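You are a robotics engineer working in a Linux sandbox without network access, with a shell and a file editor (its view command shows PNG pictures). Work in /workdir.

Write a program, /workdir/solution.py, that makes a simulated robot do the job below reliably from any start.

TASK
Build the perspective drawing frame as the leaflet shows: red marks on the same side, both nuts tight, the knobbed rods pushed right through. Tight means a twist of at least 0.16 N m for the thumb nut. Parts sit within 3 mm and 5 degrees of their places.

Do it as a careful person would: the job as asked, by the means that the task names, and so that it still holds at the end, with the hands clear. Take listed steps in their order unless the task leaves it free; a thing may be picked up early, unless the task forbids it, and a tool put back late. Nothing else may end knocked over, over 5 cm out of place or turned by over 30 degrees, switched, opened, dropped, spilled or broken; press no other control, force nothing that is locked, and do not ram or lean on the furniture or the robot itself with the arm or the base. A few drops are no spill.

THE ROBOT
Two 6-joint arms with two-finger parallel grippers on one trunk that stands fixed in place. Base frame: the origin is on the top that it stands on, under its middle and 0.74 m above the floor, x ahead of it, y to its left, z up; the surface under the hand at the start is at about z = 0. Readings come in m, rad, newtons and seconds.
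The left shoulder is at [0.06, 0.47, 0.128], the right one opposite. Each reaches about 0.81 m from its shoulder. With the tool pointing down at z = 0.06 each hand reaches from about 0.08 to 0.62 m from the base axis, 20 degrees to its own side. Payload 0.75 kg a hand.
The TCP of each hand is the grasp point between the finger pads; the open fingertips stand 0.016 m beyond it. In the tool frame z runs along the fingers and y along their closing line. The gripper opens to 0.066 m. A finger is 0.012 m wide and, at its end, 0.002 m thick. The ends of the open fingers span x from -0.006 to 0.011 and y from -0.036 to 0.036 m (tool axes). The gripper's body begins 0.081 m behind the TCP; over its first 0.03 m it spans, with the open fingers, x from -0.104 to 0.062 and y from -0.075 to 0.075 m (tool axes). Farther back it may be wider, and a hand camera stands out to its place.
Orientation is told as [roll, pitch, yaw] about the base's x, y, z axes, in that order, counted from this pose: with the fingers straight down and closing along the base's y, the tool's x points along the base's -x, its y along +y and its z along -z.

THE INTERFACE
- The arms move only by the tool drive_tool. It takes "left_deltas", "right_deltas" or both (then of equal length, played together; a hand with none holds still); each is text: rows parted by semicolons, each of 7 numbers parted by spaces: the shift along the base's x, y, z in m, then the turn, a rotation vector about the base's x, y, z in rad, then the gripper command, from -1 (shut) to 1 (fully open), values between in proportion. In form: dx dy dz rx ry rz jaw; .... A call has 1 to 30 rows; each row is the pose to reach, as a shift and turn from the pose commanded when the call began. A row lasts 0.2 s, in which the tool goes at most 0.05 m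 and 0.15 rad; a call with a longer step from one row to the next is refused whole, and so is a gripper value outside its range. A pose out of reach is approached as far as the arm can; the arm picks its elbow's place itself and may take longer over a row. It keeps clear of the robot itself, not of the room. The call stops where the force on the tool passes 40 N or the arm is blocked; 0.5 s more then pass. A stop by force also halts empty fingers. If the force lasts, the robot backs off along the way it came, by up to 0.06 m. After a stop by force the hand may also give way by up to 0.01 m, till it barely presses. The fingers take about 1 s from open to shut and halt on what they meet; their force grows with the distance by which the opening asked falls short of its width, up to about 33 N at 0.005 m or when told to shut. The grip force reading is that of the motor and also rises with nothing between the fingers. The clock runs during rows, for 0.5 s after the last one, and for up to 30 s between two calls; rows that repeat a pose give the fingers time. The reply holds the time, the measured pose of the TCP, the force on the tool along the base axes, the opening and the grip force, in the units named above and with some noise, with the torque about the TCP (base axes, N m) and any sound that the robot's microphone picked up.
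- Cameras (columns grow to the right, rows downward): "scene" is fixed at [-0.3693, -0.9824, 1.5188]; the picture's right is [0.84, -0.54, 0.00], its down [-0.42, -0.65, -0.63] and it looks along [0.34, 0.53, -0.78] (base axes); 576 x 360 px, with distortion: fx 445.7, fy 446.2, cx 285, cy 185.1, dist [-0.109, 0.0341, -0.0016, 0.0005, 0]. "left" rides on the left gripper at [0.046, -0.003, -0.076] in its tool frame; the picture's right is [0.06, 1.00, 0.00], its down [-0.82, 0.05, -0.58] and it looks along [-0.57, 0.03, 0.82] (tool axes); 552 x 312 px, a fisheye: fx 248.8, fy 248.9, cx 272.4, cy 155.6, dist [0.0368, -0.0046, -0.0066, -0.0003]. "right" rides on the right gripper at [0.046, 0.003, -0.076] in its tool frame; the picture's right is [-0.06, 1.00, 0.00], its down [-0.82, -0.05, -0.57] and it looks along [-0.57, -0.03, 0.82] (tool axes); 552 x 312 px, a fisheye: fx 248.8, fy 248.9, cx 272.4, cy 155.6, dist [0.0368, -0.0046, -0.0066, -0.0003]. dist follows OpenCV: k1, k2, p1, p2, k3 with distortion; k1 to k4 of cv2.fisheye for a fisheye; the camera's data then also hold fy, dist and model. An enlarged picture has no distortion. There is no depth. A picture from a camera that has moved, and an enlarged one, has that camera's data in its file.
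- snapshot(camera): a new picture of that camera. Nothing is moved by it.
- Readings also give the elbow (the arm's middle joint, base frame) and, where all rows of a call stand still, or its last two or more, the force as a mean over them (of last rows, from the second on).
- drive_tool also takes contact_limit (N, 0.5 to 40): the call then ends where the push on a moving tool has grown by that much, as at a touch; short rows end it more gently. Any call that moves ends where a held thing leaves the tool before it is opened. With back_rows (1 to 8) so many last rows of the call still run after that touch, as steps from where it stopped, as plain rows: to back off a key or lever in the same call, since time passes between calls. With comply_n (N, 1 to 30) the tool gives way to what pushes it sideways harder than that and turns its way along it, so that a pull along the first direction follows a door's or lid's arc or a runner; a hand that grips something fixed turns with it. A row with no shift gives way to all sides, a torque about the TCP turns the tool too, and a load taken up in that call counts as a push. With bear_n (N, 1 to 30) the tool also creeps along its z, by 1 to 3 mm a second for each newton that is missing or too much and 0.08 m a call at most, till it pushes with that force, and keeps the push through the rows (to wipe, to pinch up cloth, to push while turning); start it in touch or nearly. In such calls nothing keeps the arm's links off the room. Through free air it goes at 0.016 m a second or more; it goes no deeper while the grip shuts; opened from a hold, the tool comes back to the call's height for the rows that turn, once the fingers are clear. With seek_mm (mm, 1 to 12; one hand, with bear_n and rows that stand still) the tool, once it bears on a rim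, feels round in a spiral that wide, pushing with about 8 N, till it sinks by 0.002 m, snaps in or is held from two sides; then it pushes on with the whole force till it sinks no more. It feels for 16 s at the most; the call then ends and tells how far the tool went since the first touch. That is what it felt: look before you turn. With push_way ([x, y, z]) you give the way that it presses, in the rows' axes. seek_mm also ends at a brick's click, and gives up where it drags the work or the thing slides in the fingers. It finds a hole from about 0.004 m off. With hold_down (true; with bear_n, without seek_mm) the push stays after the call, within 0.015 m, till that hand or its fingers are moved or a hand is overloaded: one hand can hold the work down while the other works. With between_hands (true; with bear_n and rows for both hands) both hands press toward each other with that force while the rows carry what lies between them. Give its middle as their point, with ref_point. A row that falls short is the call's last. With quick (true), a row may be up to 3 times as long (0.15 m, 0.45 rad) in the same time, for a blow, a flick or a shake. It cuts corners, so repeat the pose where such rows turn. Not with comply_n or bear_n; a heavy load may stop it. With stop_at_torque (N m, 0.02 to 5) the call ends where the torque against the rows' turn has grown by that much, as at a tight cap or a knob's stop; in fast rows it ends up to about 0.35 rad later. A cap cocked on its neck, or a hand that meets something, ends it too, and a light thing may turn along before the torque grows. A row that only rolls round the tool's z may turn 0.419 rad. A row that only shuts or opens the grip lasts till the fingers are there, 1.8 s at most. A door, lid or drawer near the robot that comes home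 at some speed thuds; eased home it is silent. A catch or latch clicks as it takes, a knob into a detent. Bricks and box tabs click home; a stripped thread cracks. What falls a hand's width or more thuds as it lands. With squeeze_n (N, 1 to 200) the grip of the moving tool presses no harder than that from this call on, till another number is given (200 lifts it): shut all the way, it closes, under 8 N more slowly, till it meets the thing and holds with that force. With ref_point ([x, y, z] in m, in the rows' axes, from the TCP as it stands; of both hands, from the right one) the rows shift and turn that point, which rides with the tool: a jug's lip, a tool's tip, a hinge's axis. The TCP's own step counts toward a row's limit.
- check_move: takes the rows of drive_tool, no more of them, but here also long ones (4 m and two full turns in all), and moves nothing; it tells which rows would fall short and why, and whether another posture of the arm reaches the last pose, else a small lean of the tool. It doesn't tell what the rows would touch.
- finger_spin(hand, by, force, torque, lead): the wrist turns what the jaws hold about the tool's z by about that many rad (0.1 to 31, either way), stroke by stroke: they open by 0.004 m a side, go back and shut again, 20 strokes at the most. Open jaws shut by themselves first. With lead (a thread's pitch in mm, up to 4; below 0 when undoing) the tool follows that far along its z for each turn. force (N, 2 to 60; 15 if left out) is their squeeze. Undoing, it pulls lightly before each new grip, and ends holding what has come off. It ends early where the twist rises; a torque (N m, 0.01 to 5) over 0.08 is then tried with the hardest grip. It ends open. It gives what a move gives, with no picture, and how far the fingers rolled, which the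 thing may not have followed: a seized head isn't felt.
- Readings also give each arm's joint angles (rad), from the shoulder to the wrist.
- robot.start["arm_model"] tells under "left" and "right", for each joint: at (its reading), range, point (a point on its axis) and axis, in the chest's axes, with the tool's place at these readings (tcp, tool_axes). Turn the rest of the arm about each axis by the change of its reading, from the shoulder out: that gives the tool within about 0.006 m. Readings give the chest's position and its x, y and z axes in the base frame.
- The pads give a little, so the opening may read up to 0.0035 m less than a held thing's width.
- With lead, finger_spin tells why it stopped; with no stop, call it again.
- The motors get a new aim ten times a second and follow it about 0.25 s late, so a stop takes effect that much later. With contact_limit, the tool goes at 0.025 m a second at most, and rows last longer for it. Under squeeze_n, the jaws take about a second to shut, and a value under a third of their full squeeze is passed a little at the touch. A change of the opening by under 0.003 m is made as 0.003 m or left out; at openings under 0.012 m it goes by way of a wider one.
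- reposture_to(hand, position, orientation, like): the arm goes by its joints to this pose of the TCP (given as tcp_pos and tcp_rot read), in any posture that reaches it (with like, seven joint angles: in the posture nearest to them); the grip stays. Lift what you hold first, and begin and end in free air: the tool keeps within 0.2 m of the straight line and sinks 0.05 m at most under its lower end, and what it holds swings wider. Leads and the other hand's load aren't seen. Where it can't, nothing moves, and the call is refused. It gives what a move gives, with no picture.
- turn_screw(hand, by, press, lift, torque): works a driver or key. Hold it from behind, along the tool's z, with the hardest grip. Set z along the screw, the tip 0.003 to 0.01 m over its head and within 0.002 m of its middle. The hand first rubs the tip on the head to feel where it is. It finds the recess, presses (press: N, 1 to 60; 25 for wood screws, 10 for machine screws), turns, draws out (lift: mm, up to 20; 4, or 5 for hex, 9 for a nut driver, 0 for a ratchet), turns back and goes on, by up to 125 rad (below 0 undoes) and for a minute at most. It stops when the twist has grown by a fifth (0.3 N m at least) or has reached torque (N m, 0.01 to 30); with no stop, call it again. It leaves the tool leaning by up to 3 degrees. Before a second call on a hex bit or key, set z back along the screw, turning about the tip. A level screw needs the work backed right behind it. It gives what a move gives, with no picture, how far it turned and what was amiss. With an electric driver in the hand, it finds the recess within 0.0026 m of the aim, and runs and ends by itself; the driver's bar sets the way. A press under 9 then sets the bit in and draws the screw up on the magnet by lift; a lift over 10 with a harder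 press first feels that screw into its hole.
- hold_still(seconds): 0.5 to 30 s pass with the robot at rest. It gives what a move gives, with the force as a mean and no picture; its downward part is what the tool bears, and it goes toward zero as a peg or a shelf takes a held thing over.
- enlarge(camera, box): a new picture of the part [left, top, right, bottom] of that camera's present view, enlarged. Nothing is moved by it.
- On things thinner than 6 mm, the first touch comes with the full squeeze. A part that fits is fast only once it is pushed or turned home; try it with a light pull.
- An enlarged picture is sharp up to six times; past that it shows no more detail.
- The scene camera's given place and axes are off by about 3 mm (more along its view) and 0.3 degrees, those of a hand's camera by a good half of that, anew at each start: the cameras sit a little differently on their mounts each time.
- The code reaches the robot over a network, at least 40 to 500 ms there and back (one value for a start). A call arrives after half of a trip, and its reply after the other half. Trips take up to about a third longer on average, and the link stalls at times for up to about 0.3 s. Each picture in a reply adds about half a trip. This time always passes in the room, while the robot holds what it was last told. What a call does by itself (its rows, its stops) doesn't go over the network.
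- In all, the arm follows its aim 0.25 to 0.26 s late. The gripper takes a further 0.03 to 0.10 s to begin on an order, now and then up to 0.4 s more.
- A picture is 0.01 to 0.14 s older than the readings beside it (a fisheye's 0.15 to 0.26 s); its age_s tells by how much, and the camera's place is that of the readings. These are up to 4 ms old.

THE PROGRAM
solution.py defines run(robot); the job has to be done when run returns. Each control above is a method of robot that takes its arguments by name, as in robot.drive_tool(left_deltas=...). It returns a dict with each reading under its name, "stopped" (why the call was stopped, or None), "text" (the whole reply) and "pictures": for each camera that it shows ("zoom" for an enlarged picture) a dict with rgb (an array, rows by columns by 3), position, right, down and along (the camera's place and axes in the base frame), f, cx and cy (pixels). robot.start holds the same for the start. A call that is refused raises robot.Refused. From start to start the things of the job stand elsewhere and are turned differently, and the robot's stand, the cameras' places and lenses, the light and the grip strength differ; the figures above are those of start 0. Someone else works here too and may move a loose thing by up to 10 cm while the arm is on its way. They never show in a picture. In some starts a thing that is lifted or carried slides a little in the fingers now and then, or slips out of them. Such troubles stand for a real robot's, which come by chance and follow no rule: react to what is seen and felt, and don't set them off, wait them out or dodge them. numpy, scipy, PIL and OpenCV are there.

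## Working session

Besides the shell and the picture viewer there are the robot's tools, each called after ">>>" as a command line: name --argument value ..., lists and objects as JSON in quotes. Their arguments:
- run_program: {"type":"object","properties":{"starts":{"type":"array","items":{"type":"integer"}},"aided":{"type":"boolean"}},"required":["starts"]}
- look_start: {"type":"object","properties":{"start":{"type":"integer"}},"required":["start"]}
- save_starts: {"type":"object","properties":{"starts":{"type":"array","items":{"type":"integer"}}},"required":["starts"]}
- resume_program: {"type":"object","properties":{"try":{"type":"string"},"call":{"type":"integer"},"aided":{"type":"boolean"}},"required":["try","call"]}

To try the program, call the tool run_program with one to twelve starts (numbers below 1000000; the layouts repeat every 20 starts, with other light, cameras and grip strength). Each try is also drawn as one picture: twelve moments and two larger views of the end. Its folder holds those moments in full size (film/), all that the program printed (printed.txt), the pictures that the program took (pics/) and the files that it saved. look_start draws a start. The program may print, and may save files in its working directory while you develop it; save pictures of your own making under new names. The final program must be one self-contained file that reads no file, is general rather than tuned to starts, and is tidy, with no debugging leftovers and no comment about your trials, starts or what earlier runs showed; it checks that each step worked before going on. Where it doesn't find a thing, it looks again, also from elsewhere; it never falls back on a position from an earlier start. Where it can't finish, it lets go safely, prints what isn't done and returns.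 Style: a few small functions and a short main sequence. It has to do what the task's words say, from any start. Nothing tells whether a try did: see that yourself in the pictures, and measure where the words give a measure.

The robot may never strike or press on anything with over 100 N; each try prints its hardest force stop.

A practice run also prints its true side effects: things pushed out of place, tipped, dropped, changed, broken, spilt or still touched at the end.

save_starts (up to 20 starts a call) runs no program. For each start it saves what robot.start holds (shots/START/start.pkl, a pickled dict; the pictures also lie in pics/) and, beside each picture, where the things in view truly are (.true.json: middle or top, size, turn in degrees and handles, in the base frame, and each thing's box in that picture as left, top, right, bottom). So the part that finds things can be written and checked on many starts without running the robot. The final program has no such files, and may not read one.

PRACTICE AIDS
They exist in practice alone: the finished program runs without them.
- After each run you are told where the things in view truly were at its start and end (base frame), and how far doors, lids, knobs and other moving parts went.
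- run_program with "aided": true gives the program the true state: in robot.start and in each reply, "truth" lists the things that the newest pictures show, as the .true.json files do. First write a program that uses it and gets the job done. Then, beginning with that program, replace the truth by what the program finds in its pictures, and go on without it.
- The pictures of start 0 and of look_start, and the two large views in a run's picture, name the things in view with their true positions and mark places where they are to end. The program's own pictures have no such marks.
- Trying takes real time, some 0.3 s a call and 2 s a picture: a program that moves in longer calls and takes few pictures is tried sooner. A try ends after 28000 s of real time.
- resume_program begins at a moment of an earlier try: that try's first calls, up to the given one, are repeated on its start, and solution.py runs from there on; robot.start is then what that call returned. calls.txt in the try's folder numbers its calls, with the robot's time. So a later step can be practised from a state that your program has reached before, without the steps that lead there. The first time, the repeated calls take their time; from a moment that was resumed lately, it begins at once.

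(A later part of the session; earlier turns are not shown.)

```bash
cd /workdir; cat src/h_world.py src/i_carry.py src/j_board.py
```

```text
# ---------------------------------------------------------------- finding things and getting about

SURVEY = ((0.12, 0.25, 70, 0), (0.20, 0.10, 30, 0), (0.38, 0.20, 10, 10), (0.42, 0.40, 0, 5), (0.22, 0.45, 0, -5))
SECOND_SURVEY = ((0.15, 0.33, 110, 0), (0.27, 0.14, 70, 10), (0.40, 0.28, -30, 12), (0.36, 0.50, 50, 0), (0.30, 0.33, -40, 0))
PARK, HIGH = (0.20, 0.42, 0, 0), 0.29
FACING_THE_ROBOT = (-120 * DEG, -60 * DEG)
ON_TOP = spread((6, 6, 0), (0, 0, 4))
SLACK = {"upright": spread((0.5, 0.5, 0.3), (0.3, 0.3, 1)), "rod": spread((0.5, 0.5, 0.3), (2.5, 2.5, 0)),
         "peep sight": spread((0.7, 0.7, 0.3), (2, 2, 2)), "knobbed rod": spread((0.4, 0.7, 3), (0.3, 0.1, 0))}


def overhead(side, x, y, yaw, tilt):
    """A hand pose above all things on the table, mirrored for the right arm."""
    return pose(rot(Z * SIDE[side] * yaw * DEG) @ rot(-Y * tilt * DEG) @ DOWN, (x, -SIDE[side] * y, HIGH))


def in_axes(T, cov):
    """A pose covariance given about some frame, in the axes of a body that stands at T in that frame."""
    R = T[:3, :3].T
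    carry = np.block([[R, R @ np.cross(np.eye(3), T[:3, 3]).T], [np.zeros((3, 3)), R]])
    return carry @ cov @ carry.T


class Thing(Body):
    """A thing on the table."""

    def __init__(self, name, T=None, parent=None):
        self.kind = KINDS[name]
        super().__init__(name, self.kind.shape, T, parent)
        self.seat, self.origin = None, None

    @property
    def built(self):
        return self.seat is not None

    def yaws(self, rest):
        """The range of turns on the table that covers all the ways in which it can look."""
        return FACING_THE_ROBOT if self.name == "leaflet" else (0, 2 * math.pi / (len(self.kind.twins) if rest[2, 2] > 0.9 else 1))

    @property
    def middle(self):
        return apply(self.world, self.shape.skin.mean(0))


class World:
    """The arms, and what is known of the things before them."""

    def __init__(self, robot):
        self.robot, self.belief, self.things, self.in_work = robot, Belief(), [], None
        self.arms = [Arm(robot, side, self.belief) for side in SIDE]
        self.trunk = Body("robot", robot_shape())

    def named(self, name):
        return [thing for thing in self.things if thing.name == name]

    def other(self, arm):
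        return self.arms[arm is self.arms[0]]

    def obstacles(self, without=None):
        return [self.trunk] + [thing for thing in self.things if without not in thing.chain()]

    def travel(self, arm, T):
        """Take the hand to a pose along a free way."""
        tool = merged([arm.hand] + [arm.held] * bool(arm.held), inv(arm.hand.T))
        tool.add(hand_shape(round(arm.jaw / MM)), np.eye(4))
        room, ends = Room(arm.side, self.obstacles(arm.held) + [self.other(arm).hand]), (arm.hand.true_q, arm.joints_for(T))
        path = room.route(tool, *ends, 0.15) or room.route(tool, *ends, 0.02)
        if not path:
            raise Trouble(f"the {arm.side} arm finds no free way")
        rows = []
        for a, b in zip(path, path[1:]):
            count = int(max(sweep(a, b) / 0.03, np.abs(b - a).max() / 0.13)) + 1
            rows += [a + (b - a) * share for share in np.r_[np.arange(1, count), count - 0.3, count] / count]
        arm.go(rows)

    def park(self, arm):
        T = overhead(arm.side, *PARK)
        if norm(gap(arm.hand.T, T)[:3]) > 0.03:
            self.travel(arm, T)

    def fit(self, view, body, least=0.6):
        view.recall()
        return self.belief.fit(view, body, self.things + [view.camera.parent], least)

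    def look(self, arm, point, half_angle, bodies):
        """Correct the bodies' poses from a new picture; tells for each whether it was found."""
        view = arm.picture(point, half_angle)
        return [self.fit(view, body).share >= 0.6 for body in bodies]

    def confirm(self, arm, thing, point, half_angle):
        """Correct the poses of a thing and of what it stands in; it has to be found."""
        chain = thing.chain()[::-1]
        self.belief.loosen(chain[0], in_axes(pose(chain[0].T[:3, :3]), spread((1, 1, 0), (0, 0, 0.4))))
        if not self.look(arm, point, half_angle, chain)[-1]:
            raise Trouble(f"the {thing.name} is not where it was")

    def now(self):
        """Set the models of the hands back to the present, after work on older pictures."""
        for arm in self.arms:
            arm.update(arm.reply)

    def survey(self, stations):
        views = []
        for arm in self.arms:
            self.park(self.other(arm))
            for station in stations:
                self.travel(arm, overhead(arm.side, *station))
                views.append(arm.picture(apply(arm.hand.T, 0.3 * Z), 0.6))
                self.fit(views[-1], arm.hand, 0.7)
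                if station is stations[1]:
                    views.append(arm.picture((0.55, 0, 0.1), 0.7))
        return views

    def search(self, thing, views, rests):
        """Place the thing where the pictures show it best, if they show it."""
        model = Body(thing.name, Shape().add(thing.shape, np.eye(4)))
        for name, T in STOCK.get(thing.name, []) * (thing not in self.things):
            model.shape.add(KINDS[name].shape, T)
        known, seen = [t for t in self.things if thing not in t.chain()], []
        for view in views:
            view.recall()
            spots = [spot for rest in rests for spot in sightings(view, model.shape, rest, known + [view.camera.parent], thing.yaws(rest))]
            seen += [(rank, -score, view, T) for rank, (score, T) in enumerate(sorted(spots, key=lambda s: -s[0]))]
        fits = []
        for _, _, view, model.T in sorted(seen, key=lambda s: s[:2]):
            view.recall()
            doubt = in_axes(pose(model.T[:3, :3]), ON_TOP)
            fit = Fit(view, model, [model], doubt + spread(1, 0.5), known + [view.camera.parent]).search()
            fits.append((fit.seen * (fit.share - 0.62), view, model.T))
            if len(fits) >= len(views) and max(f[0] for f in fits) > 10:
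                break
        self.now()
        if not fits or max(f[0] for f in fits) < 3:
            return False
        _, best, T = max(fits, key=lambda f: f[0])
        rest = max(rests, key=lambda rest: rest[2, :3] @ T[2, :3] - abs(rest[2, 3] - T[2, 3]))
        thing.T, thing.parent = flat(*T[:2, 3], yaw_of(T @ inv(rest))) @ rest, None
        self.belief.reset(thing, in_axes(pose(thing.T[:3, :3]), ON_TOP))
        self.things += [thing] * (thing not in self.things)
        for view in sorted(views, key=lambda view: view is not best):
            self.fit(view, thing, 0.7)
        self.now()
        return True

    def find_all(self):
        """Look over the table till every thing of the job is found."""
        missing, views = ["board", "stand", "rest", "rail", "leaflet", "nut", "nut", "post"], []
        for arm in self.arms:
            arm.rise(HIGH)
        for stations in (SURVEY, SECOND_SURVEY):
            views += self.survey(stations)
            for name in list(missing):
                thing = Thing(name)
                if self.search(thing, views, thing.kind.rests):
                    missing.remove(name)
                    for part in [Thing(kind, T, thing) for kind, T in STOCK.get(name, [])]:
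                        self.belief.reset(part, SLACK[part.name])
                        self.things.append(part)
            if set(missing) <= {"leaflet"}:
                return
        raise Trouble("not found: " + ", ".join(missing))


# ---------------------------------------------------------------- choosing how to carry a part

BACK, LIFT, HOVER = 0.055, 0.04, 0.03
GAPE = 0.018
FINGERTIP = np.array([(-1.1, 0, 16.1), (8.9, 0, 16.1)]) * MM
Carry = collections.namedtuple("Carry", "cost arm hold goal")


def strain(side, T):
    """A cost for hand poses that grows as joints near their limits."""
    margin = leeway(joint_angles(side, T))
    return np.where(margin.min(-1) > 0.07, (np.maximum(1 - margin / 0.45, 0) ** 2).sum(-1), np.inf)


def station_poses(T, out):
    """Where the hand passes as it comes to grip at T, or lets go there, and as it carries the part along out."""
    drawn = [T + np.pad(out[..., None] * share, [(0, 0)] * (out.ndim - 1) + [(0, 1), (3, 0)]) for share in (0.5, 1)]
    return [T, T @ shift(-Z * BACK / 2), T @ shift(-Z * BACK)] + drawn


def open_hand(hold):
    return hand_shape(round(min(hold.width + GAPE, OPEN) / MM))


def station_cost(room, hold, T, out):
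    """A cost that grows as the hand comes closer to things; endless where it would touch them."""
    least = ROOMY
    for P in station_poses(T, out):
        least = min(least, room.clearance(open_hand(hold), joint_angles(room.side, P)))
        if least < 0.002:
            return np.inf
    return 4 * max(1 - least / 0.012, 0) ** 2


def off_the_top(hold, part, T):
    """The hold, raised where need be to keep the fingertips off the top on which the part rests."""
    floor = 0 if part.parent else apply(T, part.shape.skin)[:, 2].min()
    lack = floor + 0.0025 - apply(T @ hold.pose, FINGERTIP)[:, 2].min()
    return Hold(inv(T) @ shift(Z * lack) @ T @ hold.pose, hold.width, hold.cost + lack / 0.008) if 0 < lack < 0.009 else hold


def plan_carry(world, part, start, goals, depth=0, arms=None, ways=None, planned=()):
    """The best arm, hold and goal for taking the part from start (None: it is held) to one of the goal poses."""
    ways, goals = ways or part.kind.holds, np.array(goals)
    ways = ways if start is None else [off_the_top(hold, part, start) for hold in ways]
    grips, outs = np.array([hold.pose for hold in ways]), goals[:, :3, 2] * (depth + HOVER) if depth else np.tile(Z * LIFT, (len(goals), 1))
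    best = Carry(np.inf, None, None, None)
    for arm in arms or world.arms:
        room = Room(arm.side, [*world.obstacles(part), *planned])
        costs = np.array([hold.cost for hold in ways]) + sum(strain(arm.side, P) for P in station_poses(goals[:, None] @ grips, outs[:, None])) / 2
        if start is not None:
            costs = costs + sum(strain(arm.side, P) for P in station_poses(start @ grips, Z * LIFT)) / 3

        @functools.cache
        def taking(k):
            fits = part.shape.apart(open_hand(ways[k]), ways[k].pose, ROOMY) > 0.003
            return 0 if start is None else station_cost(room, ways[k], start @ grips[k], Z * LIFT) if fits else np.inf

        for g, k in zip(*np.unravel_index(np.argsort(costs, None), costs.shape)):
            if costs[g, k] >= best.cost - 0.1:
                break
            if costs[g, k] + taking(k) < best.cost:
                cost = costs[g, k] + taking(k) + station_cost(room, ways[k], goals[g] @ grips[k], outs[g])
                best = Carry(cost, arm, ways[k], g) if cost < best.cost else best
    return best


def free_spots(world, part, near, keep_off=()):
    """Poses, nearest first, at which the part can be put down as it rests now: on the table or the board's slab."""
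    board = world.named("board")[0]
    others = merged([world.trunk, *keep_off] + [t for t in world.things if part not in t.chain() and t is not board])
    rest = max(part.kind.rests, key=lambda rest: rest[2, :3] @ part.world[2, :3])
    rest = shift(-apply(rest, part.shape.skin.mean(0)) * (1, 1, 0)) @ rest
    grid = np.mgrid[0.07:0.5:0.02, -0.5:0.5:0.025].reshape(2, -1).T
    for x, y in sorted(grid, key=lambda p: norm(p - near[:2])):
        spots = []
        for yaw in np.arange(0, 2 * math.pi, math.pi / 4)[:1 if part.name == "nut" else 8]:
            T = flat(x, y, yaw) @ rest
            skin = apply(inv(board.world) @ T, part.shape.skin) / MM
            on_slab = (np.abs(skin[:, :2] - (0, -30)) < (112, 62)).all() and np.linalg.norm(skin[:, :2] - (0, -75), axis=1).min() > 12
            T = shift(Z * 25 * MM * on_slab) @ T
            if others.apart(part.shape, T, 0.03) >= 0.03 and (on_slab or board.shape.apart(part.shape, inv(board.world) @ T, 0.03) >= 0.03):
                spots.append(T)
        if spots:
            yield spots


def plan_relay(world, part, goals, depth, ways):
    """A spot from which the part can be taken on to its goal, and how to carry it there."""
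    best, found = (np.inf, None, None), 0
    for spots in itertools.islice(free_spots(world, part, np.array([0.2, 0.0])), 60):
        for spot in spots:
            onward = plan_carry(world, part, spot, goals, depth, ways=ways)
            if onward.cost < best[0]:
                twins = [spot @ twin for twin in part.kind.twins if (spot @ twin)[2, 2] * spot[2, 2] > 0.9] or [spot]
                there = plan_carry(world, part, part.world, twins)
                found += there.cost < np.inf
                if there.cost + onward.cost < best[0]:
                    best = (there.cost + onward.cost, there, twins)
        if found >= 6:
            break
    return best


# ---------------------------------------------------------------- pulling the board within reach

WORK_POSE, WORK_LEEWAY = np.array([0.22, 0.025, -90 * DEG]), np.array([0.025, 0.035, 13 * DEG])
SILL_GRIPS = [(at(x * s, 70, z) @ turn(Z * math.pi * (s > 0)) @ turn(-Y * tilt * DEG) @ pose(DOWN), extra)
              for s in (-1, 1) for x, z, tilt, extra in ((102, 44, 0, 0), (111, 43, 30, 0.3))]
BOARD_FRICTION, FRICTION_RADIUS, STROKE_STEP, SILL_HOVER = 13.0, 0.125, 0.012, 0.07
FRAME = Shape().block((-110, 50, 37), (110, 86, 190))
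Stroke = collections.namedtuple("Stroke", "side grip heading track")
MAP_CELL, MAP_CORNER = 0.003, np.array([-0.3, -0.75])


def slide(states, grip, heading):
    """Where the board (x, y, yaw) goes when it is pulled one step at this grip, at this heading in its own axes."""
    rate = (grip[0, 3] * np.sin(heading) - grip[1, 3] * np.cos(heading)) / FRICTION_RADIUS ** 2
    way = states[..., 2] + heading + rate * STROKE_STEP / 2
    return states + STROKE_STEP * np.stack([np.cos(way), np.sin(way), rate + 0 * way], -1)


def distance_map(bodies, above):
    """Distances on the table to the parts of the bodies that stand higher than above."""
    free = np.ones((500, 400), np.uint8)
    for corners in merged(bodies).corners:
        if corners[:, 2].max() > above:
            cv2.fillConvexPoly(free, cv2.convexHull(np.round((corners[:, :2] - MAP_CORNER) / MAP_CELL).astype(np.int32)), 0)
    return cv2.distanceTransform(free, cv2.DIST_L2, 5) * MAP_CELL


def placed(states, points):
    c, s = np.cos(states[..., 2:]), np.sin(states[..., 2:])
    return states[..., :1] + c * points[:, 0] - s * points[:, 1], states[..., 1:2] + s * points[:, 0] + c * points[:, 1]


def map_clearance(distances, states, lo, hi):
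    """How far a rectangle that rides with the board is from things."""
    corners = np.array([lo, (hi[0], lo[1]), hi, (lo[0], hi[1])])
    x, y = placed(states, np.vstack([np.linspace(a, b, 12, endpoint=False) for a, b in zip(corners, np.roll(corners, 1, 0))]))
    return distances[np.clip((y - MAP_CORNER[1]) / MAP_CELL, 0, 499).astype(int), np.clip((x - MAP_CORNER[0]) / MAP_CELL, 0, 399).astype(int)].min(-1)


def misfit(states, stock):
    """A cost for working with the board here: off the work pose, or with the frame close to parts still to be fetched."""
    off = states - WORK_POSE
    off[..., 2] = wrap(off[..., 2])
    x, y = placed(states, np.array([(-0.091, 0.065)]))
    near = np.hypot(x - stock[:, 0], y - stock[:, 1]).min(-1)
    return ((off / WORK_LEEWAY) ** 2).sum(-1) + (np.maximum(0.115 - near, 0) / 0.012) ** 2


def board_poses(states):
    T = np.zeros((*states.shape[:-1], 4, 4)) + np.eye(4)
    T[..., 0, 0] = T[..., 1, 1] = np.cos(states[..., 2])
    T[..., 1, 0], T[..., 0, 1], T[..., :2, 3] = np.sin(states[..., 2]), -np.sin(states[..., 2]), states[..., :2]
    return T


def strokes_from(states, low, tall, room, stock):
    """Every stroke that starts at one of the states and hits nothing: (misfit at its end, index of the state, stroke)."""
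    headings, found = np.arange(16) * math.pi / 8, []
    for grip, extra in SILL_GRIPS:
        track = np.array(list(itertools.accumulate(range(10), lambda now, _: slide(now, grip, headings), initial=np.repeat(states[:, None], 16, 1))))
        body = apply(grip, np.vstack(hand_shape(66).corners[:3]))[:, :2]
        free = (map_clearance(low, track, (-0.12, -0.1), (0.12, 0.1)) >= room) & (map_clearance(tall, track, body.min(0), body.max(0)) > 0.008)
        for side in SIDE:
            q = joint_angles(side, board_poses(track) @ grip)
            good = np.logical_and.accumulate(free & within_limits(q, 0.15) & (np.abs(q - q[0]).max(-1) < 2))
            good &= within_limits(joint_angles(side, shift(Z * SILL_HOVER) @ board_poses(track) @ grip), 0.1)
            good &= good[0] & (np.arange(len(track)) > 1)[:, None, None]
            found += [(value + extra, b, Stroke(side, grip, headings[h], track[:n + 1, b, h]))
                      for value, (n, b, h) in zip(misfit(track[good], stock), np.argwhere(good))]
    return found


def plan_strokes(board, bodies):
    """The cost and the strokes of a good way to pull the board to the work pose, past the bodies."""
    low, tall = distance_map(bodies, 0), distance_map(bodies, 0.1)
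    stock = np.array([body.world[:3, 3] for body in bodies if body.parent])
    first = np.array([*board.T[:2, 3], yaw_of(board.T)])
    room = min(0.016, map_clearance(low, first, (-0.12, -0.1), (0.12, 0.1)))
    best, beam, met = (misfit(first, stock) - 0.5, []), {0: (first, [])}, set()
    for count in range(1, 20):
        if best[0] < 0.5 * count or not beam:
            break
        before, beam = list(beam.values()), {}
        for value, b, stroke in sorted(strokes_from(np.array([state for state, _ in before]), low, tall, room, stock), key=lambda f: f[0]):
            cell = tuple(np.round(stroke.track[-1] / (0.012, 0.012, 0.08)))
            if cell not in met and len(beam) < 250:
                met.add(cell)
                beam[cell] = (stroke.track[-1], before[b][1] + [stroke])
                best = min(best, (value + 0.5 * count, beam[cell][1]), key=lambda plan: plan[0])
    return best


def pull(world, board, stroke):
    """Grip the sill and make one stroke."""
    arm = world.arms[list(SIDE).index(stroke.side)]
    world.park(world.other(arm))
    arm.jaw = OPEN
    world.travel(arm, shift(Z * SILL_HOVER) @ board.T @ stroke.grip)
    world.confirm(arm, board, (board.T @ stroke.grip)[:3, 3], 0.6)
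    arm.settle(shift(Z * 0.025) @ board.T @ stroke.grip, Z * 0.01)
    world.confirm(arm, board, (board.T @ stroke.grip)[:3, 3], 0.6)
    arm.thrust(shift(Z * 0.02) @ board.T @ stroke.grip, Z * 0.01, board.T @ stroke.grip, 0.006)
    if arm.hand.T[2, 3] < stroke.grip[2, 3] + 0.005:
        arm.grip(0)
        grip, state, joints, pushes = inv(board.T) @ arm.hand.T, np.array([*board.T[:2, 3], yaw_of(board.T)]), [], []
        for _ in stroke.track[1:]:
            state = slide(state, grip, stroke.heading)
            joints += [arm.joints_for(flat(*state) @ grip)] * 2
            pushes += [np.r_[rot(Z * (state[2] + stroke.heading)) @ X * BOARD_FRICTION + 3 * Z, 0, 0, 0]] * 2
        arm.follow(joints, pushes)
        arm.relax()
        board.T = flat(*(arm.hand.T @ inv(grip))[:2, 3], yaw_of(arm.hand.T @ inv(grip)))
        world.belief.loosen(board, ON_TOP)
        arm.grip(OPEN)
    arm.glide(shift(Z * SILL_HOVER) @ arm.hand.T, 0.015)
    world.confirm(arm, board, board.T[:3, 3], 0.8)


def bring_board(world):
    """Pull the board to where both hands reach all of it, and set aside small parts that are in the way."""
    board = world.named("board")[0]
    loose = [thing for thing in world.things if thing.kind.holds and thing.parent is None]
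    for _ in range(30):
        cost, strokes = plan_strokes(board, world.obstacles(board))
        if cost > 3:
            easy, free_strokes = plan_strokes(board, [body for body in world.obstacles(board) if body not in loose])
            swept = [Body("board", board.shape, flat(*state)) for stroke in free_strokes for state in stroke.track[::-2][::-1]]
            if easy < cost - 3 and any(set_aside(world, part, swept + [Body("frame", FRAME, parent=swept[-1])]) for part in loose):
                continue
        if not strokes:
            break
        pull(world, board, strokes[0])
    for part in loose:
        set_aside(world, part, [Body("frame", FRAME, parent=board)])
```

```bash
cd /workdir; cat src/k_build.py
```

```text
# ---------------------------------------------------------------- handling the parts

Seat = collections.namedtuple("Seat", "parent pose mouths stride")
FULL_GRIP, LIGHT_GRIP = 200, 12
IN_HAND = spread((1.5, 0.5, 1.5), (1, 2.5, 1))
SLID = spread((4, 0.5, 6), (1, 8, 1))
SEATED = {"upright": spread((0.4, 0.4, 0.2), (0.4, 0.4, 1.5)), "rod": spread(0.3, (2.5, 2.5, 0)),
          "knobbed rod": spread((0.3, 0.3, 2), (0.2, 0.2, 0))}
PECKS = np.array([(0, 0)] * 3 + sorted(itertools.product((0, -1, 1), repeat=2), key=norm)[1:] + [(-2, 0), (2, 0), (0, -2), (0, 2)])


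def fetch(world, part, carry):
    """Grip the part."""
    arm, hold, world.in_work = carry.arm, carry.hold, part
    world.park(world.other(arm))
    arm.jaw = min(hold.width + GAPE, OPEN)
    world.travel(arm, part.world @ hold.pose @ shift(-Z * BACK))
    world.confirm(arm, part, (part.world @ hold.pose)[:3, 3], 0.55)
    back = -(part.world @ hold.pose)[:3, 2] * 0.01
    arm.settle(shift(back * 3.5) @ part.world @ hold.pose, back)
    world.confirm(arm, part, (part.world @ hold.pose)[:3, 3], 0.35)
    end = part.world @ hold.pose
    arm.go(arm.run_up(shift(back * 3) @ end, back) + arm.line(shift(back * 3) @ end, end, 0.006))
    off = gap(np.eye(4), inv(arm.hand.T) @ part.world @ hold.pose)
    arm.grip(0, squeeze_n=FULL_GRIP)
    if not max(hold.width - 0.005, 0.0015) < arm.opening < hold.width + 0.003:
        arm.grip(hold.width + GAPE)
        arm.glide(arm.hand.T @ shift(-Z * BACK))
        raise Trouble(f"the fingers missed the {part.name}")
    part.origin = (part.parent, part.T)
    part.T, part.parent, arm.held = twist(off * (1, 0, 1, 0, 1, 0)) @ inv(hold.pose), arm.hand, part
    world.belief.reset(part, in_axes(part.T, IN_HAND))


def pick_up(world, part, carry):
    fetch(world, part, carry)
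    carry.arm.glide(shift(Z * LIFT) @ carry.arm.hand.T)


def let_go(world, arm, parent, T, doubt, back=BACK):
    """Open the fingers on a part that now stands at T on the parent, and draw the hand back."""
    part = arm.held
    arm.relax()
    arm.grip(arm.opening + GAPE)
    part.T, part.parent, arm.held = T, parent, None
    world.belief.reset(part, doubt)
    arm.glide(arm.hand.T @ shift(-Z * back))


def look_at_held(world, view, part, loose):
    """Correct the pose of a part in the fingers, also if it has slid; tells whether it was seen."""
    for doubt in (IN_HAND * loose, SLID):
        world.belief.loosen(part, in_axes(part.T, doubt))
        if world.fit(view, part).share >= 0.6:
            return True
    world.belief.reset(part, in_axes(part.T, IN_HAND))
    return False


def put_down(world, arm, goal):
    """Stand the held part on a flat top."""
    part = arm.held
    world.travel(arm, shift(Z * LIFT) @ goal @ inv(part.T))
    view = arm.picture(goal[:3, 3], 0.6)
    world.fit(view, world.named("board")[0])
    look_at_held(world, view, part, 1.0)
    end = goal @ inv(part.T)
    arm.settle(shift(Z * 0.008) @ end, Z * 0.01)
    arm.glide(shift(-Z * 0.001) @ end, 0.003, push=np.r_[-2 * Z, 0, 0, 0])
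    spot = shift((part.world[:3, 3] - goal[:3, 3]) * (1, 1, 0)) @ goal
    let_go(world, arm, None, spot, in_axes(pose(spot[:3, :3]), spread((2, 2, 0), (0, 0, 2))))


def carry_to(world, part, carry, goals):
    """Take the part to one of the goal poses on a flat top."""
    pick_up(world, part, carry)
    put_down(world, carry.arm, goals[carry.goal])


def set_aside(world, part, planned):
    """Move a loose part to where planned bodies neither touch it nor wall it in; tells whether it was moved."""
    def safe(T):
        return merged(planned).apart(part.shape, T, 0.02) > 0.016 and plan_carry(world, part, T, [T], planned=planned).cost < 5

    if safe(part.world):
        return False
    for spots in itertools.islice(free_spots(world, part, part.middle, planned), 80):
        spots = [spot @ twin for spot in spots if safe(spot) for twin in part.kind.twins[:1 if spot[2, 2] < 0.9 else None]]
        carry = spots and plan_carry(world, part, part.world, spots)
        if carry and carry.cost < 6:
            carry_to(world, part, carry, spots)
            return True
    return False


class Fitting:
    """A held part on its way into its seat, along its own z."""

    def __init__(self, world, arm, part, seat, twin):
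        self.world, self.arm, self.part, self.seat, self.twin = world, arm, part, seat, twin
        self.tip = Z * part.shape.skin[:, 2].min()
        self.slack = 3.5 * MM if part.name == "knobbed rod" else 1.5 * MM

    @property
    def goal(self):
        return self.seat.parent.world @ self.seat.pose @ self.twin

    @property
    def axis(self):
        return self.goal[:3, 2]

    @property
    def off(self):
        """Where the part's tip is, from where it is to end."""
        return apply(inv(self.goal) @ self.part.world, self.tip) - self.tip

    def hand_at(self, short, aside=(0, 0)):
        return self.goal @ shift((*aside, short)) @ inv(self.part.T)

    def push(self, force):
        return np.r_[-force * self.axis, 0, 0, 0]

    def look(self, half_angle, loose):
        """Correct the poses of the part and its seat; tells whether both were seen."""
        eye, grip = self.arm.camera.world[:3, 3], self.arm.hand.T[:3, 3]
        mouth = apply(self.goal, self.tip + Z * self.seat.mouths[0])
        view = self.arm.picture(eye + unit(mouth - eye) + unit(grip - eye) * (half_angle > 0.4), half_angle)
        marks = self.seat.parent.chain()[::-1] + [t for t in self.world.things if t.built and t.name in ("upright", "rail")]
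        found = [self.world.fit(view, mark).share >= 0.6 for mark in dict.fromkeys(marks) if mark is not self.part]
        if "rod" in self.part.name and self.off[2] > self.seat.mouths[0]:
            look_at_held(self.world, view, self.part, loose)
            swing_to_tip(view, self.part, grip)
        return look_at_held(self.world, view, self.part, loose) and any(found)

    def line_up(self, mouth):
        """Bring the part just before a mouth of its seat."""
        guided = mouth < self.seat.mouths[0]
        self.arm.settle(self.hand_at(mouth + 0.001 + 2 * self.slack), self.axis * 0.009, apply(self.part.T, self.tip) * (not guided))

    def enter(self, mouth):
        """Peck at a mouth and round it, till the part goes in."""
        if self.off[2] > mouth + 2 * HOVER:
            self.arm.glide(self.hand_at(mouth + HOVER))
            self.look(0.6, 1.0)
        for count, aside in enumerate(PECKS * self.seat.stride):
            for half_angle, loose in ((0.6, 0.3), (0.3, 0.05)) if count % 4 == 0 else ((0.35, 0.5),):
                self.line_up(mouth)
                self.look(half_angle, loose)
            start, end = self.hand_at(mouth + 2 * self.slack, aside), self.hand_at(mouth - 0.0035 - self.slack, aside)
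            self.arm.thrust(start, self.axis * 0.009, end, 0.002)
            if self.off[2] < mouth - 0.0005 - self.slack:
                return True
        return False

    def wiggle(self, force, radius):
        """Circle under a push, so that the part frees itself where it has caught."""
        short, turns = self.off[2], np.linspace(0, 1, 24)
        ring = radius * np.minimum(4 * turns, 1)[:, None] * np.column_stack([np.cos(4.5 * math.pi * turns), np.sin(4.5 * math.pi * turns)])
        self.arm.go([self.arm.joints_for(self.hand_at(short, aside)) for aside in [*ring, ring[-1] / 2, (0, 0)]], self.push(force))

    def press_home(self):
        for force, radius in ((3, 0), (6, 0.003), (6, 0.006), (9, 0.006), (9, 0.003), (12, 0)):
            self.arm.glide(self.hand_at(0), 0.005, push=self.push(force))
            if self.off[2] > self.slack and radius:
                self.look(0.6, 1.0)
            if self.off[2] < self.slack:
                break
            if radius:
                self.wiggle(force - 1, radius)
        self.arm.relax()
        self.look(0.6, 1.0)
        return abs(self.off[2]) < self.slack + 0.001

    def finish(self):
        """Slide the part the rest of the way and let go; if it does not get home, draw it out again."""
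        if not (all(self.enter(mouth) for mouth in self.seat.mouths if mouth < self.off[2]) and self.press_home()):
            raise Trouble(f"the {self.part.name} does not go into its seat")
        let_go(self.world, self.arm, self.seat.parent, self.seat.pose, SEATED.get(self.part.name, spread(0.4, 1)))
        note('SEATED', self.part.name, self.world.look(self.arm, apply(self.goal, Z * self.seat.mouths[0] + self.tip), 0.6, self.part.chain()[::-1]), d6(gap(self.seat.pose, self.part.T)))

    def back_out(self):
        """Draw the part out of its seat."""
        self.arm.relax()
        self.arm.glide(shift(self.axis * max(self.seat.mouths[0] + HOVER - self.off[2], 0)) @ self.arm.hand.T, push=self.push(0))


# ---------------------------------------------------------------- the thumb nuts

WRIST_ROLL, PITCH, THREAD = 2.8, 1 * MM, 6.8 * MM
TIGHT, WRIST_FRICTION, MARGIN = 0.16, 0.12, 0.06


def leave_nut(fitting, height, back=0.02):
    """Let go of the nut, which stands this high over its seat."""
    T, doubt = fitting.seat.pose @ shift(Z * height), spread((0.3, 0.3, 1), (0.5, 0.5, 0))
    let_go(fitting.world, fitting.arm, fitting.seat.parent, T, doubt, back)


def grip_nut(fitting, roll, squeeze):
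    """Roll the wrist and take a new grip on the nut, which is on its stud."""
    arm, nut = fitting.arm, fitting.part
    arm.roll(roll)
    fitting.world.confirm(arm, nut, nut.middle, 0.4)
    heading = turn(Z * (yaw_of(inv(nut.world) @ arm.hand.T) - math.pi))
    arm.settle(nut.world @ at(0, 0, 20) @ heading @ pose(DOWN), fitting.axis * 0.012)
    arm.grip(0, squeeze_n=squeeze)
    nut.attach(arm.hand)
    arm.held = nut
    arm.glide(shift(-Z * PITCH) @ arm.hand.T, push=fitting.push(1))


def tighten(arm):
    """Turn on in small steps till the twist is ample or the knurl starts to slip; tells whether the nut is tight."""
    felt, narrowest = [0, 0, 0], arm.opening
    while len(felt) < 45 and felt[-3] < TIGHT + WRIST_FRICTION + MARGIN and arm.opening < narrowest + 0.45 * MM:
        if arm.roll(0.035):
            break
        felt, narrowest = sorted(felt + [arm.twist]), min(narrowest, arm.opening)
        note('      tw %.2f' % arm.twist, 'q6 %.1f' % (arm.hand.q[5] / DEG), arm.reply.get('sound'), arm.opening)
    return felt[-3] > TIGHT + WRIST_FRICTION


def run_down(fitting, height):
    """Spin the held nut down with a light grip, and tighten it with the full one on the same flats of its knurl."""
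    arm = fitting.arm
    for _ in range(14):
        first = arm.rolled
        seated = arm.roll(WRIST_ROLL - first, 0.25, stop_at_torque=0.05)
        height = max(height - (arm.rolled - first) / (2 * math.pi) * PITCH, 0)
        note('   stroke', f1(fitting.off), 'op', arm.opening, 'tw %.2f' % arm.twist, 'height %.1f' % (height * 1e3), seated)
        leave_nut(fitting, height)
        if seated:
            grip_nut(fitting, -math.pi * (arm.rolled > 0.5), FULL_GRIP)
            if tighten(arm):
                if height > 2.5 * MM:
                    note('TIGHT TOO HIGH')
                return leave_nut(fitting, 0, BACK)
            leave_nut(fitting, height)
        grip_nut(fitting, -WRIST_ROLL - arm.rolled, LIGHT_GRIP)
    leave_nut(fitting, height, BACK)
    raise Trouble("a nut does not get tight")


def screw_on(fitting):
    """Set the held nut on its stud and screw it down."""
    mouth = fitting.seat.mouths[0]
    for half_angle in (0.6, 0.3):
        fitting.line_up(mouth)
        fitting.look(half_angle, 0.1)
    fitting.arm.thrust(fitting.hand_at(mouth + 0.003), fitting.axis * 0.009, fitting.hand_at(mouth - 0.005), 0.002)
    fitting.arm.grip(0, squeeze_n=LIGHT_GRIP)
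    run_down(fitting, THREAD)


# ---------------------------------------------------------------- building

def seat_poses(part, seat):
    return [seat.parent.world @ seat.pose @ twin for twin in part.kind.twins]


def held_plan(world, arm, seat):
    """How the part can be brought to the seat as it is held."""
    held = Hold(inv(arm.held.T), arm.opening + 0.002, 0)
    return plan_carry(world, arm.held, None, seat_poses(arm.held, seat), seat.mouths[0], [arm], [held])


def fit_in(world, arm, seat):
    """Put the held part into the seat."""
    part, carry = arm.held, held_plan(world, arm, seat)
    if carry.arm is None:
        raise Trouble(f"the {part.name} cannot be brought to its seat as it is held")
    fitting = Fitting(world, arm, part, seat, part.kind.twins[carry.goal])
    if part.name == "nut":
        fitting.twin = turn(Z * (SIDE[arm.side] * arm.joints_for(fitting.hand_at(0))[5] + WRIST_ROLL)) @ fitting.twin
    world.travel(arm, fitting.hand_at(seat.mouths[0] + HOVER))
    if not fitting.look(0.6, 1.0):
        raise Trouble(f"the {part.name} or its seat cannot be seen")
    try:
        screw_on(fitting) if part.name == "nut" else fitting.finish()
    except Trouble:
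        if arm.holding and part.name == "nut":
            leave_nut(fitting, THREAD / 2, BACK)
        elif arm.holding:
            fitting.back_out()
        raise


def push_home(world, part, seat, ways=None):
    """Take a new grip on a part that is on its way into its seat, and finish."""
    short = norm(part.T[:3, 3] - seat.pose[:3, 3])
    carry = plan_carry(world, part, part.world, seat_poses(part, seat)[:1], short, ways=ways)
    if carry.arm is None:
        raise Trouble(f"the {part.name} cannot be gripped to push it home")
    fetch(world, part, carry)
    fitting = Fitting(world, carry.arm, part, seat, np.eye(4))
    try:
        run_down(fitting, short) if part.name == "nut" else fitting.finish()
    except Trouble:
        if carry.arm.holding:
            let_go(world, carry.arm, seat.parent, inv(seat.parent.world) @ part.world, spread(2, 1))
        raise


def best_carry(world, parts, seat, ways):
    plans = [(plan_carry(world, part, part.world, seat_poses(part, seat), seat.mouths[0], ways=ways), part) for part in parts]
    return min(plans, key=lambda plan: plan[0].cost)


def take_one(world, parts, seats, ways):
    """Pick up the part that is best placed for one of the seats; if none is, move one to a better spot first."""
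    for _ in range(3):
        for seat in seats:
            carry, part = best_carry(world, parts, seat, ways)
            if carry.arm:
                pick_up(world, part, carry)
                return carry.arm
        relays = [(plan_relay(world, part, seat_poses(part, seats[0]), seats[0].mouths[0], ways), part) for part in parts]
        (_, carry, spots), part = min(relays, key=lambda relay: relay[0][0])
        if not carry:
            break
        carry_to(world, part, carry, spots)
    raise Trouble(f"no way is found to bring a {parts[0].name} to its seat")


def install(world, name, *seats):
    """Build in one part of this name, from whatever state an earlier attempt has left. A second seat lies halfway in."""
    parts, home = [part for part in world.named(name) if not part.built], seats[0]
    ways = [hold for hold in KINDS[name].holds if name != "nut" or hold.pose[2, 2] < -0.999]
    part, seat = next((part for part in parts if part.parent is home.parent), None), None
    if part is None:
        arm = next((arm for arm in world.arms if arm.held), None) or take_one(world, parts, seats, ways)
        part, seat = arm.held, next((seat for seat in seats if held_plan(world, arm, seat).arm), home)
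        fit_in(world, arm, seat)
    if seat is not home:
        push_home(world, part, home, ways)
    part.seat = home


def steps(world):
    """The leaflet's steps: the name of a part, its seat, and a seat halfway in for a part that may need a new grip there."""
    board, post = world.named("board")[0], world.named("post")[0]
    for x in (91, -91):
        yield "upright", Seat(board, at(x, 65, 37), [24 * MM], 0.6 * MM)
    for x in (40, 0, -40):
        yield "rod", Seat(board, at(x, 75, 13), [24 * MM], 1.5 * MM)
    yield "rail", Seat(board, at(0, 69, 157), [24 * MM], 1.5 * MM)
    for upright in sorted(world.named("upright"), key=lambda upright: -upright.T[0, 3]):
        yield "nut", Seat(upright, at(0, 0, 136), [8.5 * MM], 0.8 * MM)
    for z in (77, 117):
        yield ("knobbed rod", Seat(board, at(-110, 65, 0) @ lying(z), [212 * MM, 30 * MM], 1.6 * MM),
               Seat(board, at(-8, 65, 0) @ lying(z), [110 * MM], 1.6 * MM))
    yield "post", Seat(board, at(0, -75, 25), [14 * MM], 0.6 * MM)
    yield "peep sight", Seat(post, at(0, 0, 31), [16 * MM], 0.6 * MM)
```

```bash
cd /workdir; cat src/l_check.py src/m_main.py; cat dev/trace.py dev/log.py dev/mk.sh dev/rs.py dev/sum.sh dev/tr.sh dev/ov.sh
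```

```text
# ---------------------------------------------------------------- checking the work

SIGHT_LINE = rot(-Y * 18 * DEG) @ Z
ASTRAY = {"upright": spread((0.2, 0.2, 0.3), (1, 0.2, 1)), "rail": spread((0.3, 2, 0.2), (1, 0, 0.3)),
          "nut": spread((0.2, 0.2, 1), 0), "knobbed rod": spread((0.2, 1, 3), (0.2, 0, 0)), "rod": spread(0.2, (1, 1, 0)),
          "post": spread((0.2, 0.2, 2), 0.5), "peep sight": spread((0.2, 0.2, 2), 1)}
INSPECTION = (((95, 65, 115), (0.5, -0.55, 0.65)), ((-80, 65, 115), (-0.5, -0.55, 0.65)), ((0, -75, 55), (0.6, 0.2, 0.75)))
TOLERANCE = 1.8 * MM


def vantage(world, point, sides, distance):
    """An arm and a pose of its hand from which the camera sees the point from one of these sides."""
    turns = [(side, swing(SIGHT_LINE, -side) @ rot(SIGHT_LINE * a)) for side in map(unit, sides) for a in np.arange(24) * 15 * DEG]
    poses = np.array([pose(R, point + side * distance - R @ LENS) for side, R in turns])
    options = [(cost, arm, T) for arm in world.arms for cost, T in zip(strain(arm.side, poses), poses) if cost < np.inf]
    for _, arm, T in sorted(options, key=lambda option: option[0]):
        if Room(arm.side, world.obstacles()).clearance(hand_shape(66), arm.joints_for(T)) >= ROOMY:
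            return arm, T
    raise Trouble("no place is found to look from")


def look_from(world, point, sides, distance=0.2):
    """A picture of the point from one of these sides."""
    arm, T = vantage(world, point, sides, distance)
    world.park(world.other(arm))
    arm.jaw = OPEN
    world.travel(arm, T)
    return arm.picture(point, 0.6)


def stray(part):
    """How far a part that is built in stands from its place."""
    middle = part.shape.skin.mean(0)
    return norm(apply(part.T, middle) - apply(part.seat.pose, middle))


def inspect(world):
    """Look the frame over; gives the parts that are off their places."""
    board, parts = world.named("board")[0], [thing for thing in world.things if thing.built]
    for part in parts:
        world.belief.loosen(part, ASTRAY[part.name])
    for point, (x, y, z) in INSPECTION:
        sides = [board.T[:3, :3] @ side for side in ((x, y, z), (x, -y, z))]
        view = look_from(world, apply(board.T, np.multiply(point, MM)), sides)
        world.belief.loosen(board, spread((1, 1, 0), (0, 0, 0.4)))
        for thing in [board] + parts:
            world.fit(view, thing)
    note('INSPECT', *[f'{p.name[:3]}{f1(apply(p.T, p.shape.skin.mean(0)) - apply(p.seat.pose, p.shape.skin.mean(0)))}' for p in parts])
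    return [part for part in parts if part.name in ("knobbed rod", "post", "peep sight", "rail") and stray(part) > TOLERANCE]


def true_up(world):
    """Press home what has shifted since it was built in; the rail comes last, as it sets the frame upright."""
    for _ in range(4):
        strays = inspect(world)
        if not strays:
            return
        for part in sorted(strays, key=lambda part: part.name == "rail"):
            push_home(world, part, part.seat)
    raise Trouble("not in place: " + ", ".join(part.name for part in strays))


# ---------------------------------------------------------------- when something goes wrong

def put_back(world, arm):
    """Return the held part to where it was taken from."""
    parent, T = arm.held.origin
    if parent and parent.name == "stand":
        fit_in(world, arm, Seat(parent, T, [30 * MM - apply(T, arm.held.shape.skin)[:, 2].min()], 1 * MM))
    else:
        put_down(world, arm, parent.world @ T if parent else T)


def still_there(world, thing, views):
    """Whether the pictures show the thing about where it was."""
    world.belief.loosen(thing, in_axes(pose(thing.world[:3, :3]), spread((2, 2, 0), (0, 0, 1))))
    fits = [world.fit(view, thing, 0.7) for view in views]
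    world.now()
    return any(fit.seen * (fit.share - 0.62) > 2 for fit in fits)


def look_again(world):
    """Look the table over anew, and search for what is no longer where it was."""
    doubted, views = [thing for thing in world.things if thing.parent is None or thing is world.in_work], []
    for stations in (SURVEY, SECOND_SURVEY):
        views += world.survey(stations)
        doubted = [thing for thing in doubted if not still_there(world, thing, views)]
        for thing in list(doubted):
            rests = [shift(Z * height) @ rest for rest in thing.kind.rests for height in (0, 25 * MM)[:1 + bool(thing.kind.holds)]]
            if not thing.built and world.search(thing, views, rests):
                doubted.remove(thing)
        if all(thing.built or thing.name == "leaflet" for thing in doubted):
            return
    raise Trouble("lost: " + ", ".join(thing.name for thing in doubted))


def recover(world, keep):
    """Get ready for a new attempt, with the part still in the hand if it is to be kept."""
    for arm in world.arms:
        if arm.held and not arm.holding:
            arm.held.parent, arm.held.T = arm.held.origin
            world.belief.reset(arm.held, spread(2, 2))
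            arm.held = None
        if arm.held and keep:
            return
        if arm.held:
            put_back(world, arm)
        arm.rise(HIGH)
    look_again(world)


def persist(world, action, *args):
    """Do an action, with a few new attempts if it fails."""
    for attempt in range(4):
        try:
            return action(world, *args)
        except Trouble:
            recover(world, keep=action is install and attempt % 2 == 0)
    action(world, *args)


def withdraw(world):
    """Leave the hands empty and clear of the work."""
    for arm in world.arms:
        try:
            if arm.holding:
                put_back(world, arm)
            arm.jaw = OPEN
            world.park(arm)
        except Trouble as trouble:
            print("The hand is not clear:", trouble)


def build(world):
    for step in itertools.islice(steps(world), sum(thing.built for thing in world.things), None):
        persist(world, install, *step)


def run(robot):
    world = World(robot)
    try:
        world.find_all()
        persist(world, bring_board)
        build(world)
        persist(world, true_up)
    except Trouble as trouble:
        print("Not done:", trouble)
    withdraw(world)

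# ---- development tracing
import traceback, os
TR=open('trace.txt','w'); ST=dict(n=0,L=None,view=None,drawn=[],t0=time.process_time())
def note(*a):
    print(f"[{len(ST['L'].log)-1} {ST['L'].last['time']:.0f}s]",*a,file=TR,flush=True)
def f1(v,k=1e3): return '('+' '.join(f'{x*k:.1f}' for x in v)+')'
def d6(d): return f1(d[:3])+f1(d[3:],1/DEG)
def overlay():
    v=ST['view']
    if v is None: return
    im=np.ascontiguousarray((255*(v.rgb[...,::-1]/255)**0.75).astype(np.uint8))
    for px,good in ST['drawn']:
        for p,g in zip(px,good): cv2.circle(im,(int(round(p[0])),int(round(p[1]))),0 if g else 1,(0,255,0) if g else (0,0,255),-1)
    cv2.putText(im,str(v.call),(4,18),0,0.6,(0,255,255),2); cv2.imwrite(f'o{v.call:04d}.jpg',im,[1,88]); ST['view']=None; ST['drawn']=[]
_pic=Arm.picture
def pic_(self,point,half):
    overlay(); v=_pic(self,point,half); v.call=len(ST['L'].log)-1; ST['view']=v; return v
Arm.picture=pic_
_bfit=Belief.fit
def bfit_(self,view,body,others,least):
    before=inv(view.camera.world)@body.world; f=_bfit(self,view,body,others,least)
    c=body.shape.skin.mean(0); d=np.r_[view.camera.world[:3,:3]@(apply(f.result,c)-apply(before,c)),view.camera.world[:3,:3]@gap(before,f.result)[3:]]
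    if f.seen>0 or view is ST['view']: note(f'   fit@{view.call} {body.name} {f.share:.2f}x{f.seen:.0f} moved {d6(d)}','' if f.share>=least else 'REJECTED')
    if view is ST['view']:
        b=Body('b',body.shape,view.camera.world@f.result); t=edge_points(view,b,[o for o in others if o is not body])
        if len(t):
            _,px,n,dk=image_edges(view,b,t); off,w=nearest_edges(edge_strength(view,px,n,dk,2),1.2); ST['drawn'].append((px,(w>0)&(np.abs(off)<1.5)))
    return f
Belief.fit=bfit_
_follow=Arm.follow
def follow_(self,joints,push=None,**o):
    r=_follow(self,joints,push,**o); T=arm_frames(self.side,joints[-1])[0]
    note(f'   {self.side[0]} n{len(joints)} to {f1(T[:3,3])} miss {d6(gap(T,self.hand.T))} F{f1(self.force,1)} op {self.opening*1e3:.1f}','' if push is None else 'push',r or ''); return r
Arm.follow=follow_
def traced(owner,name,show=lambda *a,**k:'',after=lambda r,*a,**k:None):
    f=getattr(owner,name) if owner else globals()[name]
    def g(*a,**k):
        s=show(*a,**k)
        if s is not None: note(name,s)
        try: r=f(*a,**k)
        except Trouble as e: note('TROUBLE in',name,e); raise
        s=after(r,*a,**k)
        if s is not None: note(name,'->',s)
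        return r
    setattr(owner,name,g) if owner else globals().__setitem__(name,g)
def where(t): return f'{t.name} {f1(t.middle)} yaw {yaw_of(t.world)/DEG:.1f} z {f1(t.world[:3,2],1)}'
def tilt_(h): return round(math.copysign(angle(h.pose[:3,2],-Z),-h.pose[2,0])/DEG)
traced(None,'fetch',lambda w,p,c:f'{where(p)} by {c.arm.side} tilt {tilt_(c.hold)} w {c.hold.width*1e3:.0f} cost {c.cost:.1f} cpu {time.process_time()-ST["t0"]:.0f}',lambda r,w,p,c:f'opening {c.arm.opening*1e3:.1f}')
traced(None,'put_down',lambda w,a,g:f1(g[:3,3]))
traced(None,'pull',lambda w,b,s:f'{s.side} {f1(s.track[0][:2])} {s.track[0][2]/DEG:.0f} to {f1(s.track[-1][:2])} {s.track[-1][2]/DEG:.0f} tilt {angle(s.grip[:3,2],-Z)/DEG:.0f}',lambda r,w,b,s:where(b))
traced(None,'install',lambda w,n,*a,**k:dump(w) or '===== '+n,lambda r,*a,**k:'done')
traced(World,'search',lambda *a,**k:None,lambda r,w,t,*a,**k:where(t) if r else f'{t.name} NOT FOUND')
traced(None,'recover',lambda w,keep:f'keep={keep}')
traced(None,'bring_board')
traced(None,'true_up',lambda w:dump(w) or '=====')
traced(None,'push_home',lambda w,p,*a:p.name)
traced(None,'still_there',lambda *a:None,lambda r,w,t,v:None if r else t.name+' GONE')
traced(Fitting,'line_up',lambda f,*a:None,lambda r,f,*a:f1(f.off))
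traced(Fitting,'enter',lambda f,*a:None,lambda r,f,m:f'{m*1e3:.0f} {r} {f1(f.off)}')
traced(Fitting,'wiggle',lambda f,*a:f'{a} at {f1(f.off)}')
traced(Fitting,'press_home',lambda f,*a:None,lambda r,f:f'{r} {f1(f.off)}')
_stt=swing_to_tip
def swing_to_tip(view,rod,pivot):
    a=rod.world; _stt(view,rod,pivot); note('   tip swung',f1(rod.world[:3,3]-a[:3,3]))
_thrust=Arm.thrust
def thrust_(self,T,back,end,*a):
    _thrust(self,T,back,end,*a)
    if self.held:
        p=self.held; tip=Z*p.shape.skin[:,2].min(); note('peck',p.name,f1(apply(inv(end@p.T)@p.world,tip)-tip))
Arm.thrust=thrust_
traced(Fitting,'look',lambda *a:None,lambda r,f,*a:f'{r} off {f1(f.off)}{f1(gap(np.eye(4),inv(f.goal)@f.part.world)[3:],1/DEG)}')
import io, base64, zlib, sys
class _P(pickle.Pickler):
    def persistent_id(s,o):
        if o is ST['L']: return ('robot',)
        if isinstance(o,type) and o.__name__ in globals() and globals()[o.__name__] is o: return ('class',o.__name__)
        if isinstance(o,Kind): return ('kind',next(n for n,k in KINDS.items() if k is o))
        if isinstance(o,Shape): return ('shape',next((n for n,k in KINDS.items() if k.shape is o),None))
        if isinstance(o,dict) and 'pictures' in o: return ('reply',)
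class _U(pickle.Unpickler):
    def persistent_load(s,p):
        return {'robot':lambda:ST['L'],'class':lambda:globals()[p[1]],'kind':lambda:KINDS[p[1]],'shape':lambda:KINDS[p[1]].shape if p[1] else robot_shape(),'reply':lambda:ST['L'].start}[p[0]]()
def dump(w):
    if ST['L'].log[-1][0]!='drive_tool': w.arms[0].grip(w.arms[0].jaw)
    b=io.BytesIO(); _P(b).dump((w,LENS_DATA,ST['L'].base+len(ST['L'].log)-1)); open(f"state{ST['L'].base+len(ST['L'].log)-1:04d}.b64",'wb').write(base64.b64encode(zlib.compress(b.getvalue())))
STATE=None
def old_state(w):
    w.in_work=getattr(w,'in_work',None)
    for a in w.arms: a.sag_doubt=getattr(a,'sag_doubt',1.0)
    for step in itertools.islice(steps(w),sum(t.__dict__.get('built',0) for t in w.things)):
        min((t for t in w.named(step[0]) if t.__dict__.get('built')),key=lambda t:norm(t.T[:3,3]-step[1].pose[:3,3])).seat=step[1]
def main(L): _run(L)
def resumed(w): build(w); persist(w,true_up); withdraw(w)
_run=run
def run(robot):
    global LENS_DATA
    L=ST['L']=Log(robot); L.base=0
    try:
        if STATE:
            w,LENS_DATA,L.base=_U(io.BytesIO(zlib.decompress(base64.b64decode(STATE[min(STATE,key=lambda t:abs(t-robot.start['time']))])))).load()
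            L.start={**robot.start,'pictures':{k:{**v,'rgb':np.zeros((312,552,3))} for k,v in LENS_DATA.items()}}; [setattr(t,'seat',t.__dict__.get('seat')) for t in w.things]; old_state(w); w.now()
            try: resumed(w)
            except Trouble as t: print('Not done:',t)
        else:
            LENS_DATA={s:{k:v for k,v in robot.start['pictures'][s].items() if k!='rgb'} for s in SIDE}; main(L)
    except Exception: traceback.print_exc(); traceback.print_exc(file=TR)
    finally: overlay(); L.save(); note('cpu',time.process_time()-ST['t0']); TR.close()

import pickle, time
class Log:
    def __init__(s,robot):
        s.robot=robot; s.log=[]; s.start=s.last=robot.start; s.Refused=robot.Refused; s.add('start',{},robot.start)
    def add(s,name,kw,r):
        d={k:v for k,v in r.items() if k!='pictures'}
        d['pictures']={c:{k:v for k,v in p.items() if k!='rgb'} for c,p in r.get('pictures',{}).items()}
        s.log.append((name,kw,d))
        if 'left_tcp_pos' in r: s.last=r
    def __getattr__(s,name):
        f=getattr(s.robot,name)
        def g(**kw):
            r=f(**kw); s.add(name,kw,r); return r
        return g
    def save(s): pickle.dump(s.log,open('log.pkl','wb'))
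def text(rows): return "; ".join(" ".join(f"{v:.5f}" for v in r) for r in rows)
def tool(p,yaw=0,tilt=0): return pose(rot(Z*yaw)@rot(-Y*tilt)@DOWN,p)
np.set_printoptions(precision=1,suppress=True,linewidth=200)
BOARDS=[[0.271, -0.028], [0.309, 0.025], [0.334, -0.016], [0.384, 0.043], [0.226, 0.078], [0.342, 0.003], [0.361, -0.023], [0.247, 0.069], [0.371, -0.044], [0.308, 0.022], [0.252, 0.072], [0.238, 0.032], [0.331, -0.044], [0.27, 0.011], [0.189, 0.087], [0.205, 0.03], [0.171, 0.011], [0.357, -0.127], [0.287, 0.029], [0.384, -0.003]]
def layout(robot):
    b=[t['centre'][:2] for t in robot.start['truth'] if 'board' in t['name']][0]
    return int(np.argmin(np.linalg.norm(np.array(BOARDS)-b,axis=1)))
#!/bin/bash
cd /workdir; cat src/[a-y]_*.py dev/log.py "$@" > solution.py; python3 -m py_compile solution.py
"""rs.py run:state ... [scripts]: build a solution that resumes at those states"""
import sys,glob,subprocess,os
os.chdir('/workdir'); S={}
for a in sys.argv[1:]:
    if ':' in a:
        run,n=a.split(':'); d=glob.glob(f'runs/{run}*')[0]
        t=[float(l.split()[1]) for l in open(d+'/calls.txt') if l.split()[0]==n][0]; S[t]=open(f'{d}/state{int(n):04d}.b64').read(); print(os.path.basename(d),n,t)
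open('/tmp/state.py','w').write(f'STATE={S!r}\n')
subprocess.run(['dev/mk.sh','dev/trace.py','/tmp/state.py']+[a for a in sys.argv[1:] if ':' not in a])
#!/bin/bash
grep -v "fit@\|   [lr] n" /workdir/runs/$1*/trace.txt | cut -c1-${W:-260} | grep -v "look ->\|line_up\|tip swung\|install -> done\|fetch -> op" | awk '/ tw [0-9.-]* q6/{printf "%s%s ",$4,($7=="None"?"":$7); next}{print}'
#!/bin/bash
# tr.sh run from to [nofit]
awk -v a=$2 -v b=$3 '{n=substr($1,2)+0; if(n>=a&&n<=b)print}' /workdir/runs/$1*/trace.txt | cut -c1-${W:-190}
#!/bin/bash
# ov.sh run cols scale calls...  (nearest overlay at or after each call)
d=$(ls -d /workdir/runs/$1* | head -1); c=$2; s=$3; shift 3; F=()
for n in "$@"; do f=$(ls $d/o*.jpg | awk -F/ -v n=$n '{k=substr($NF,2,4)+0; if(k>=n){print; exit}}'); [ -n "$f" ] && F+=($f); done
python3 /workdir/dev/mont.py /workdir/v/a.png $c $s "${F[@]}"
```

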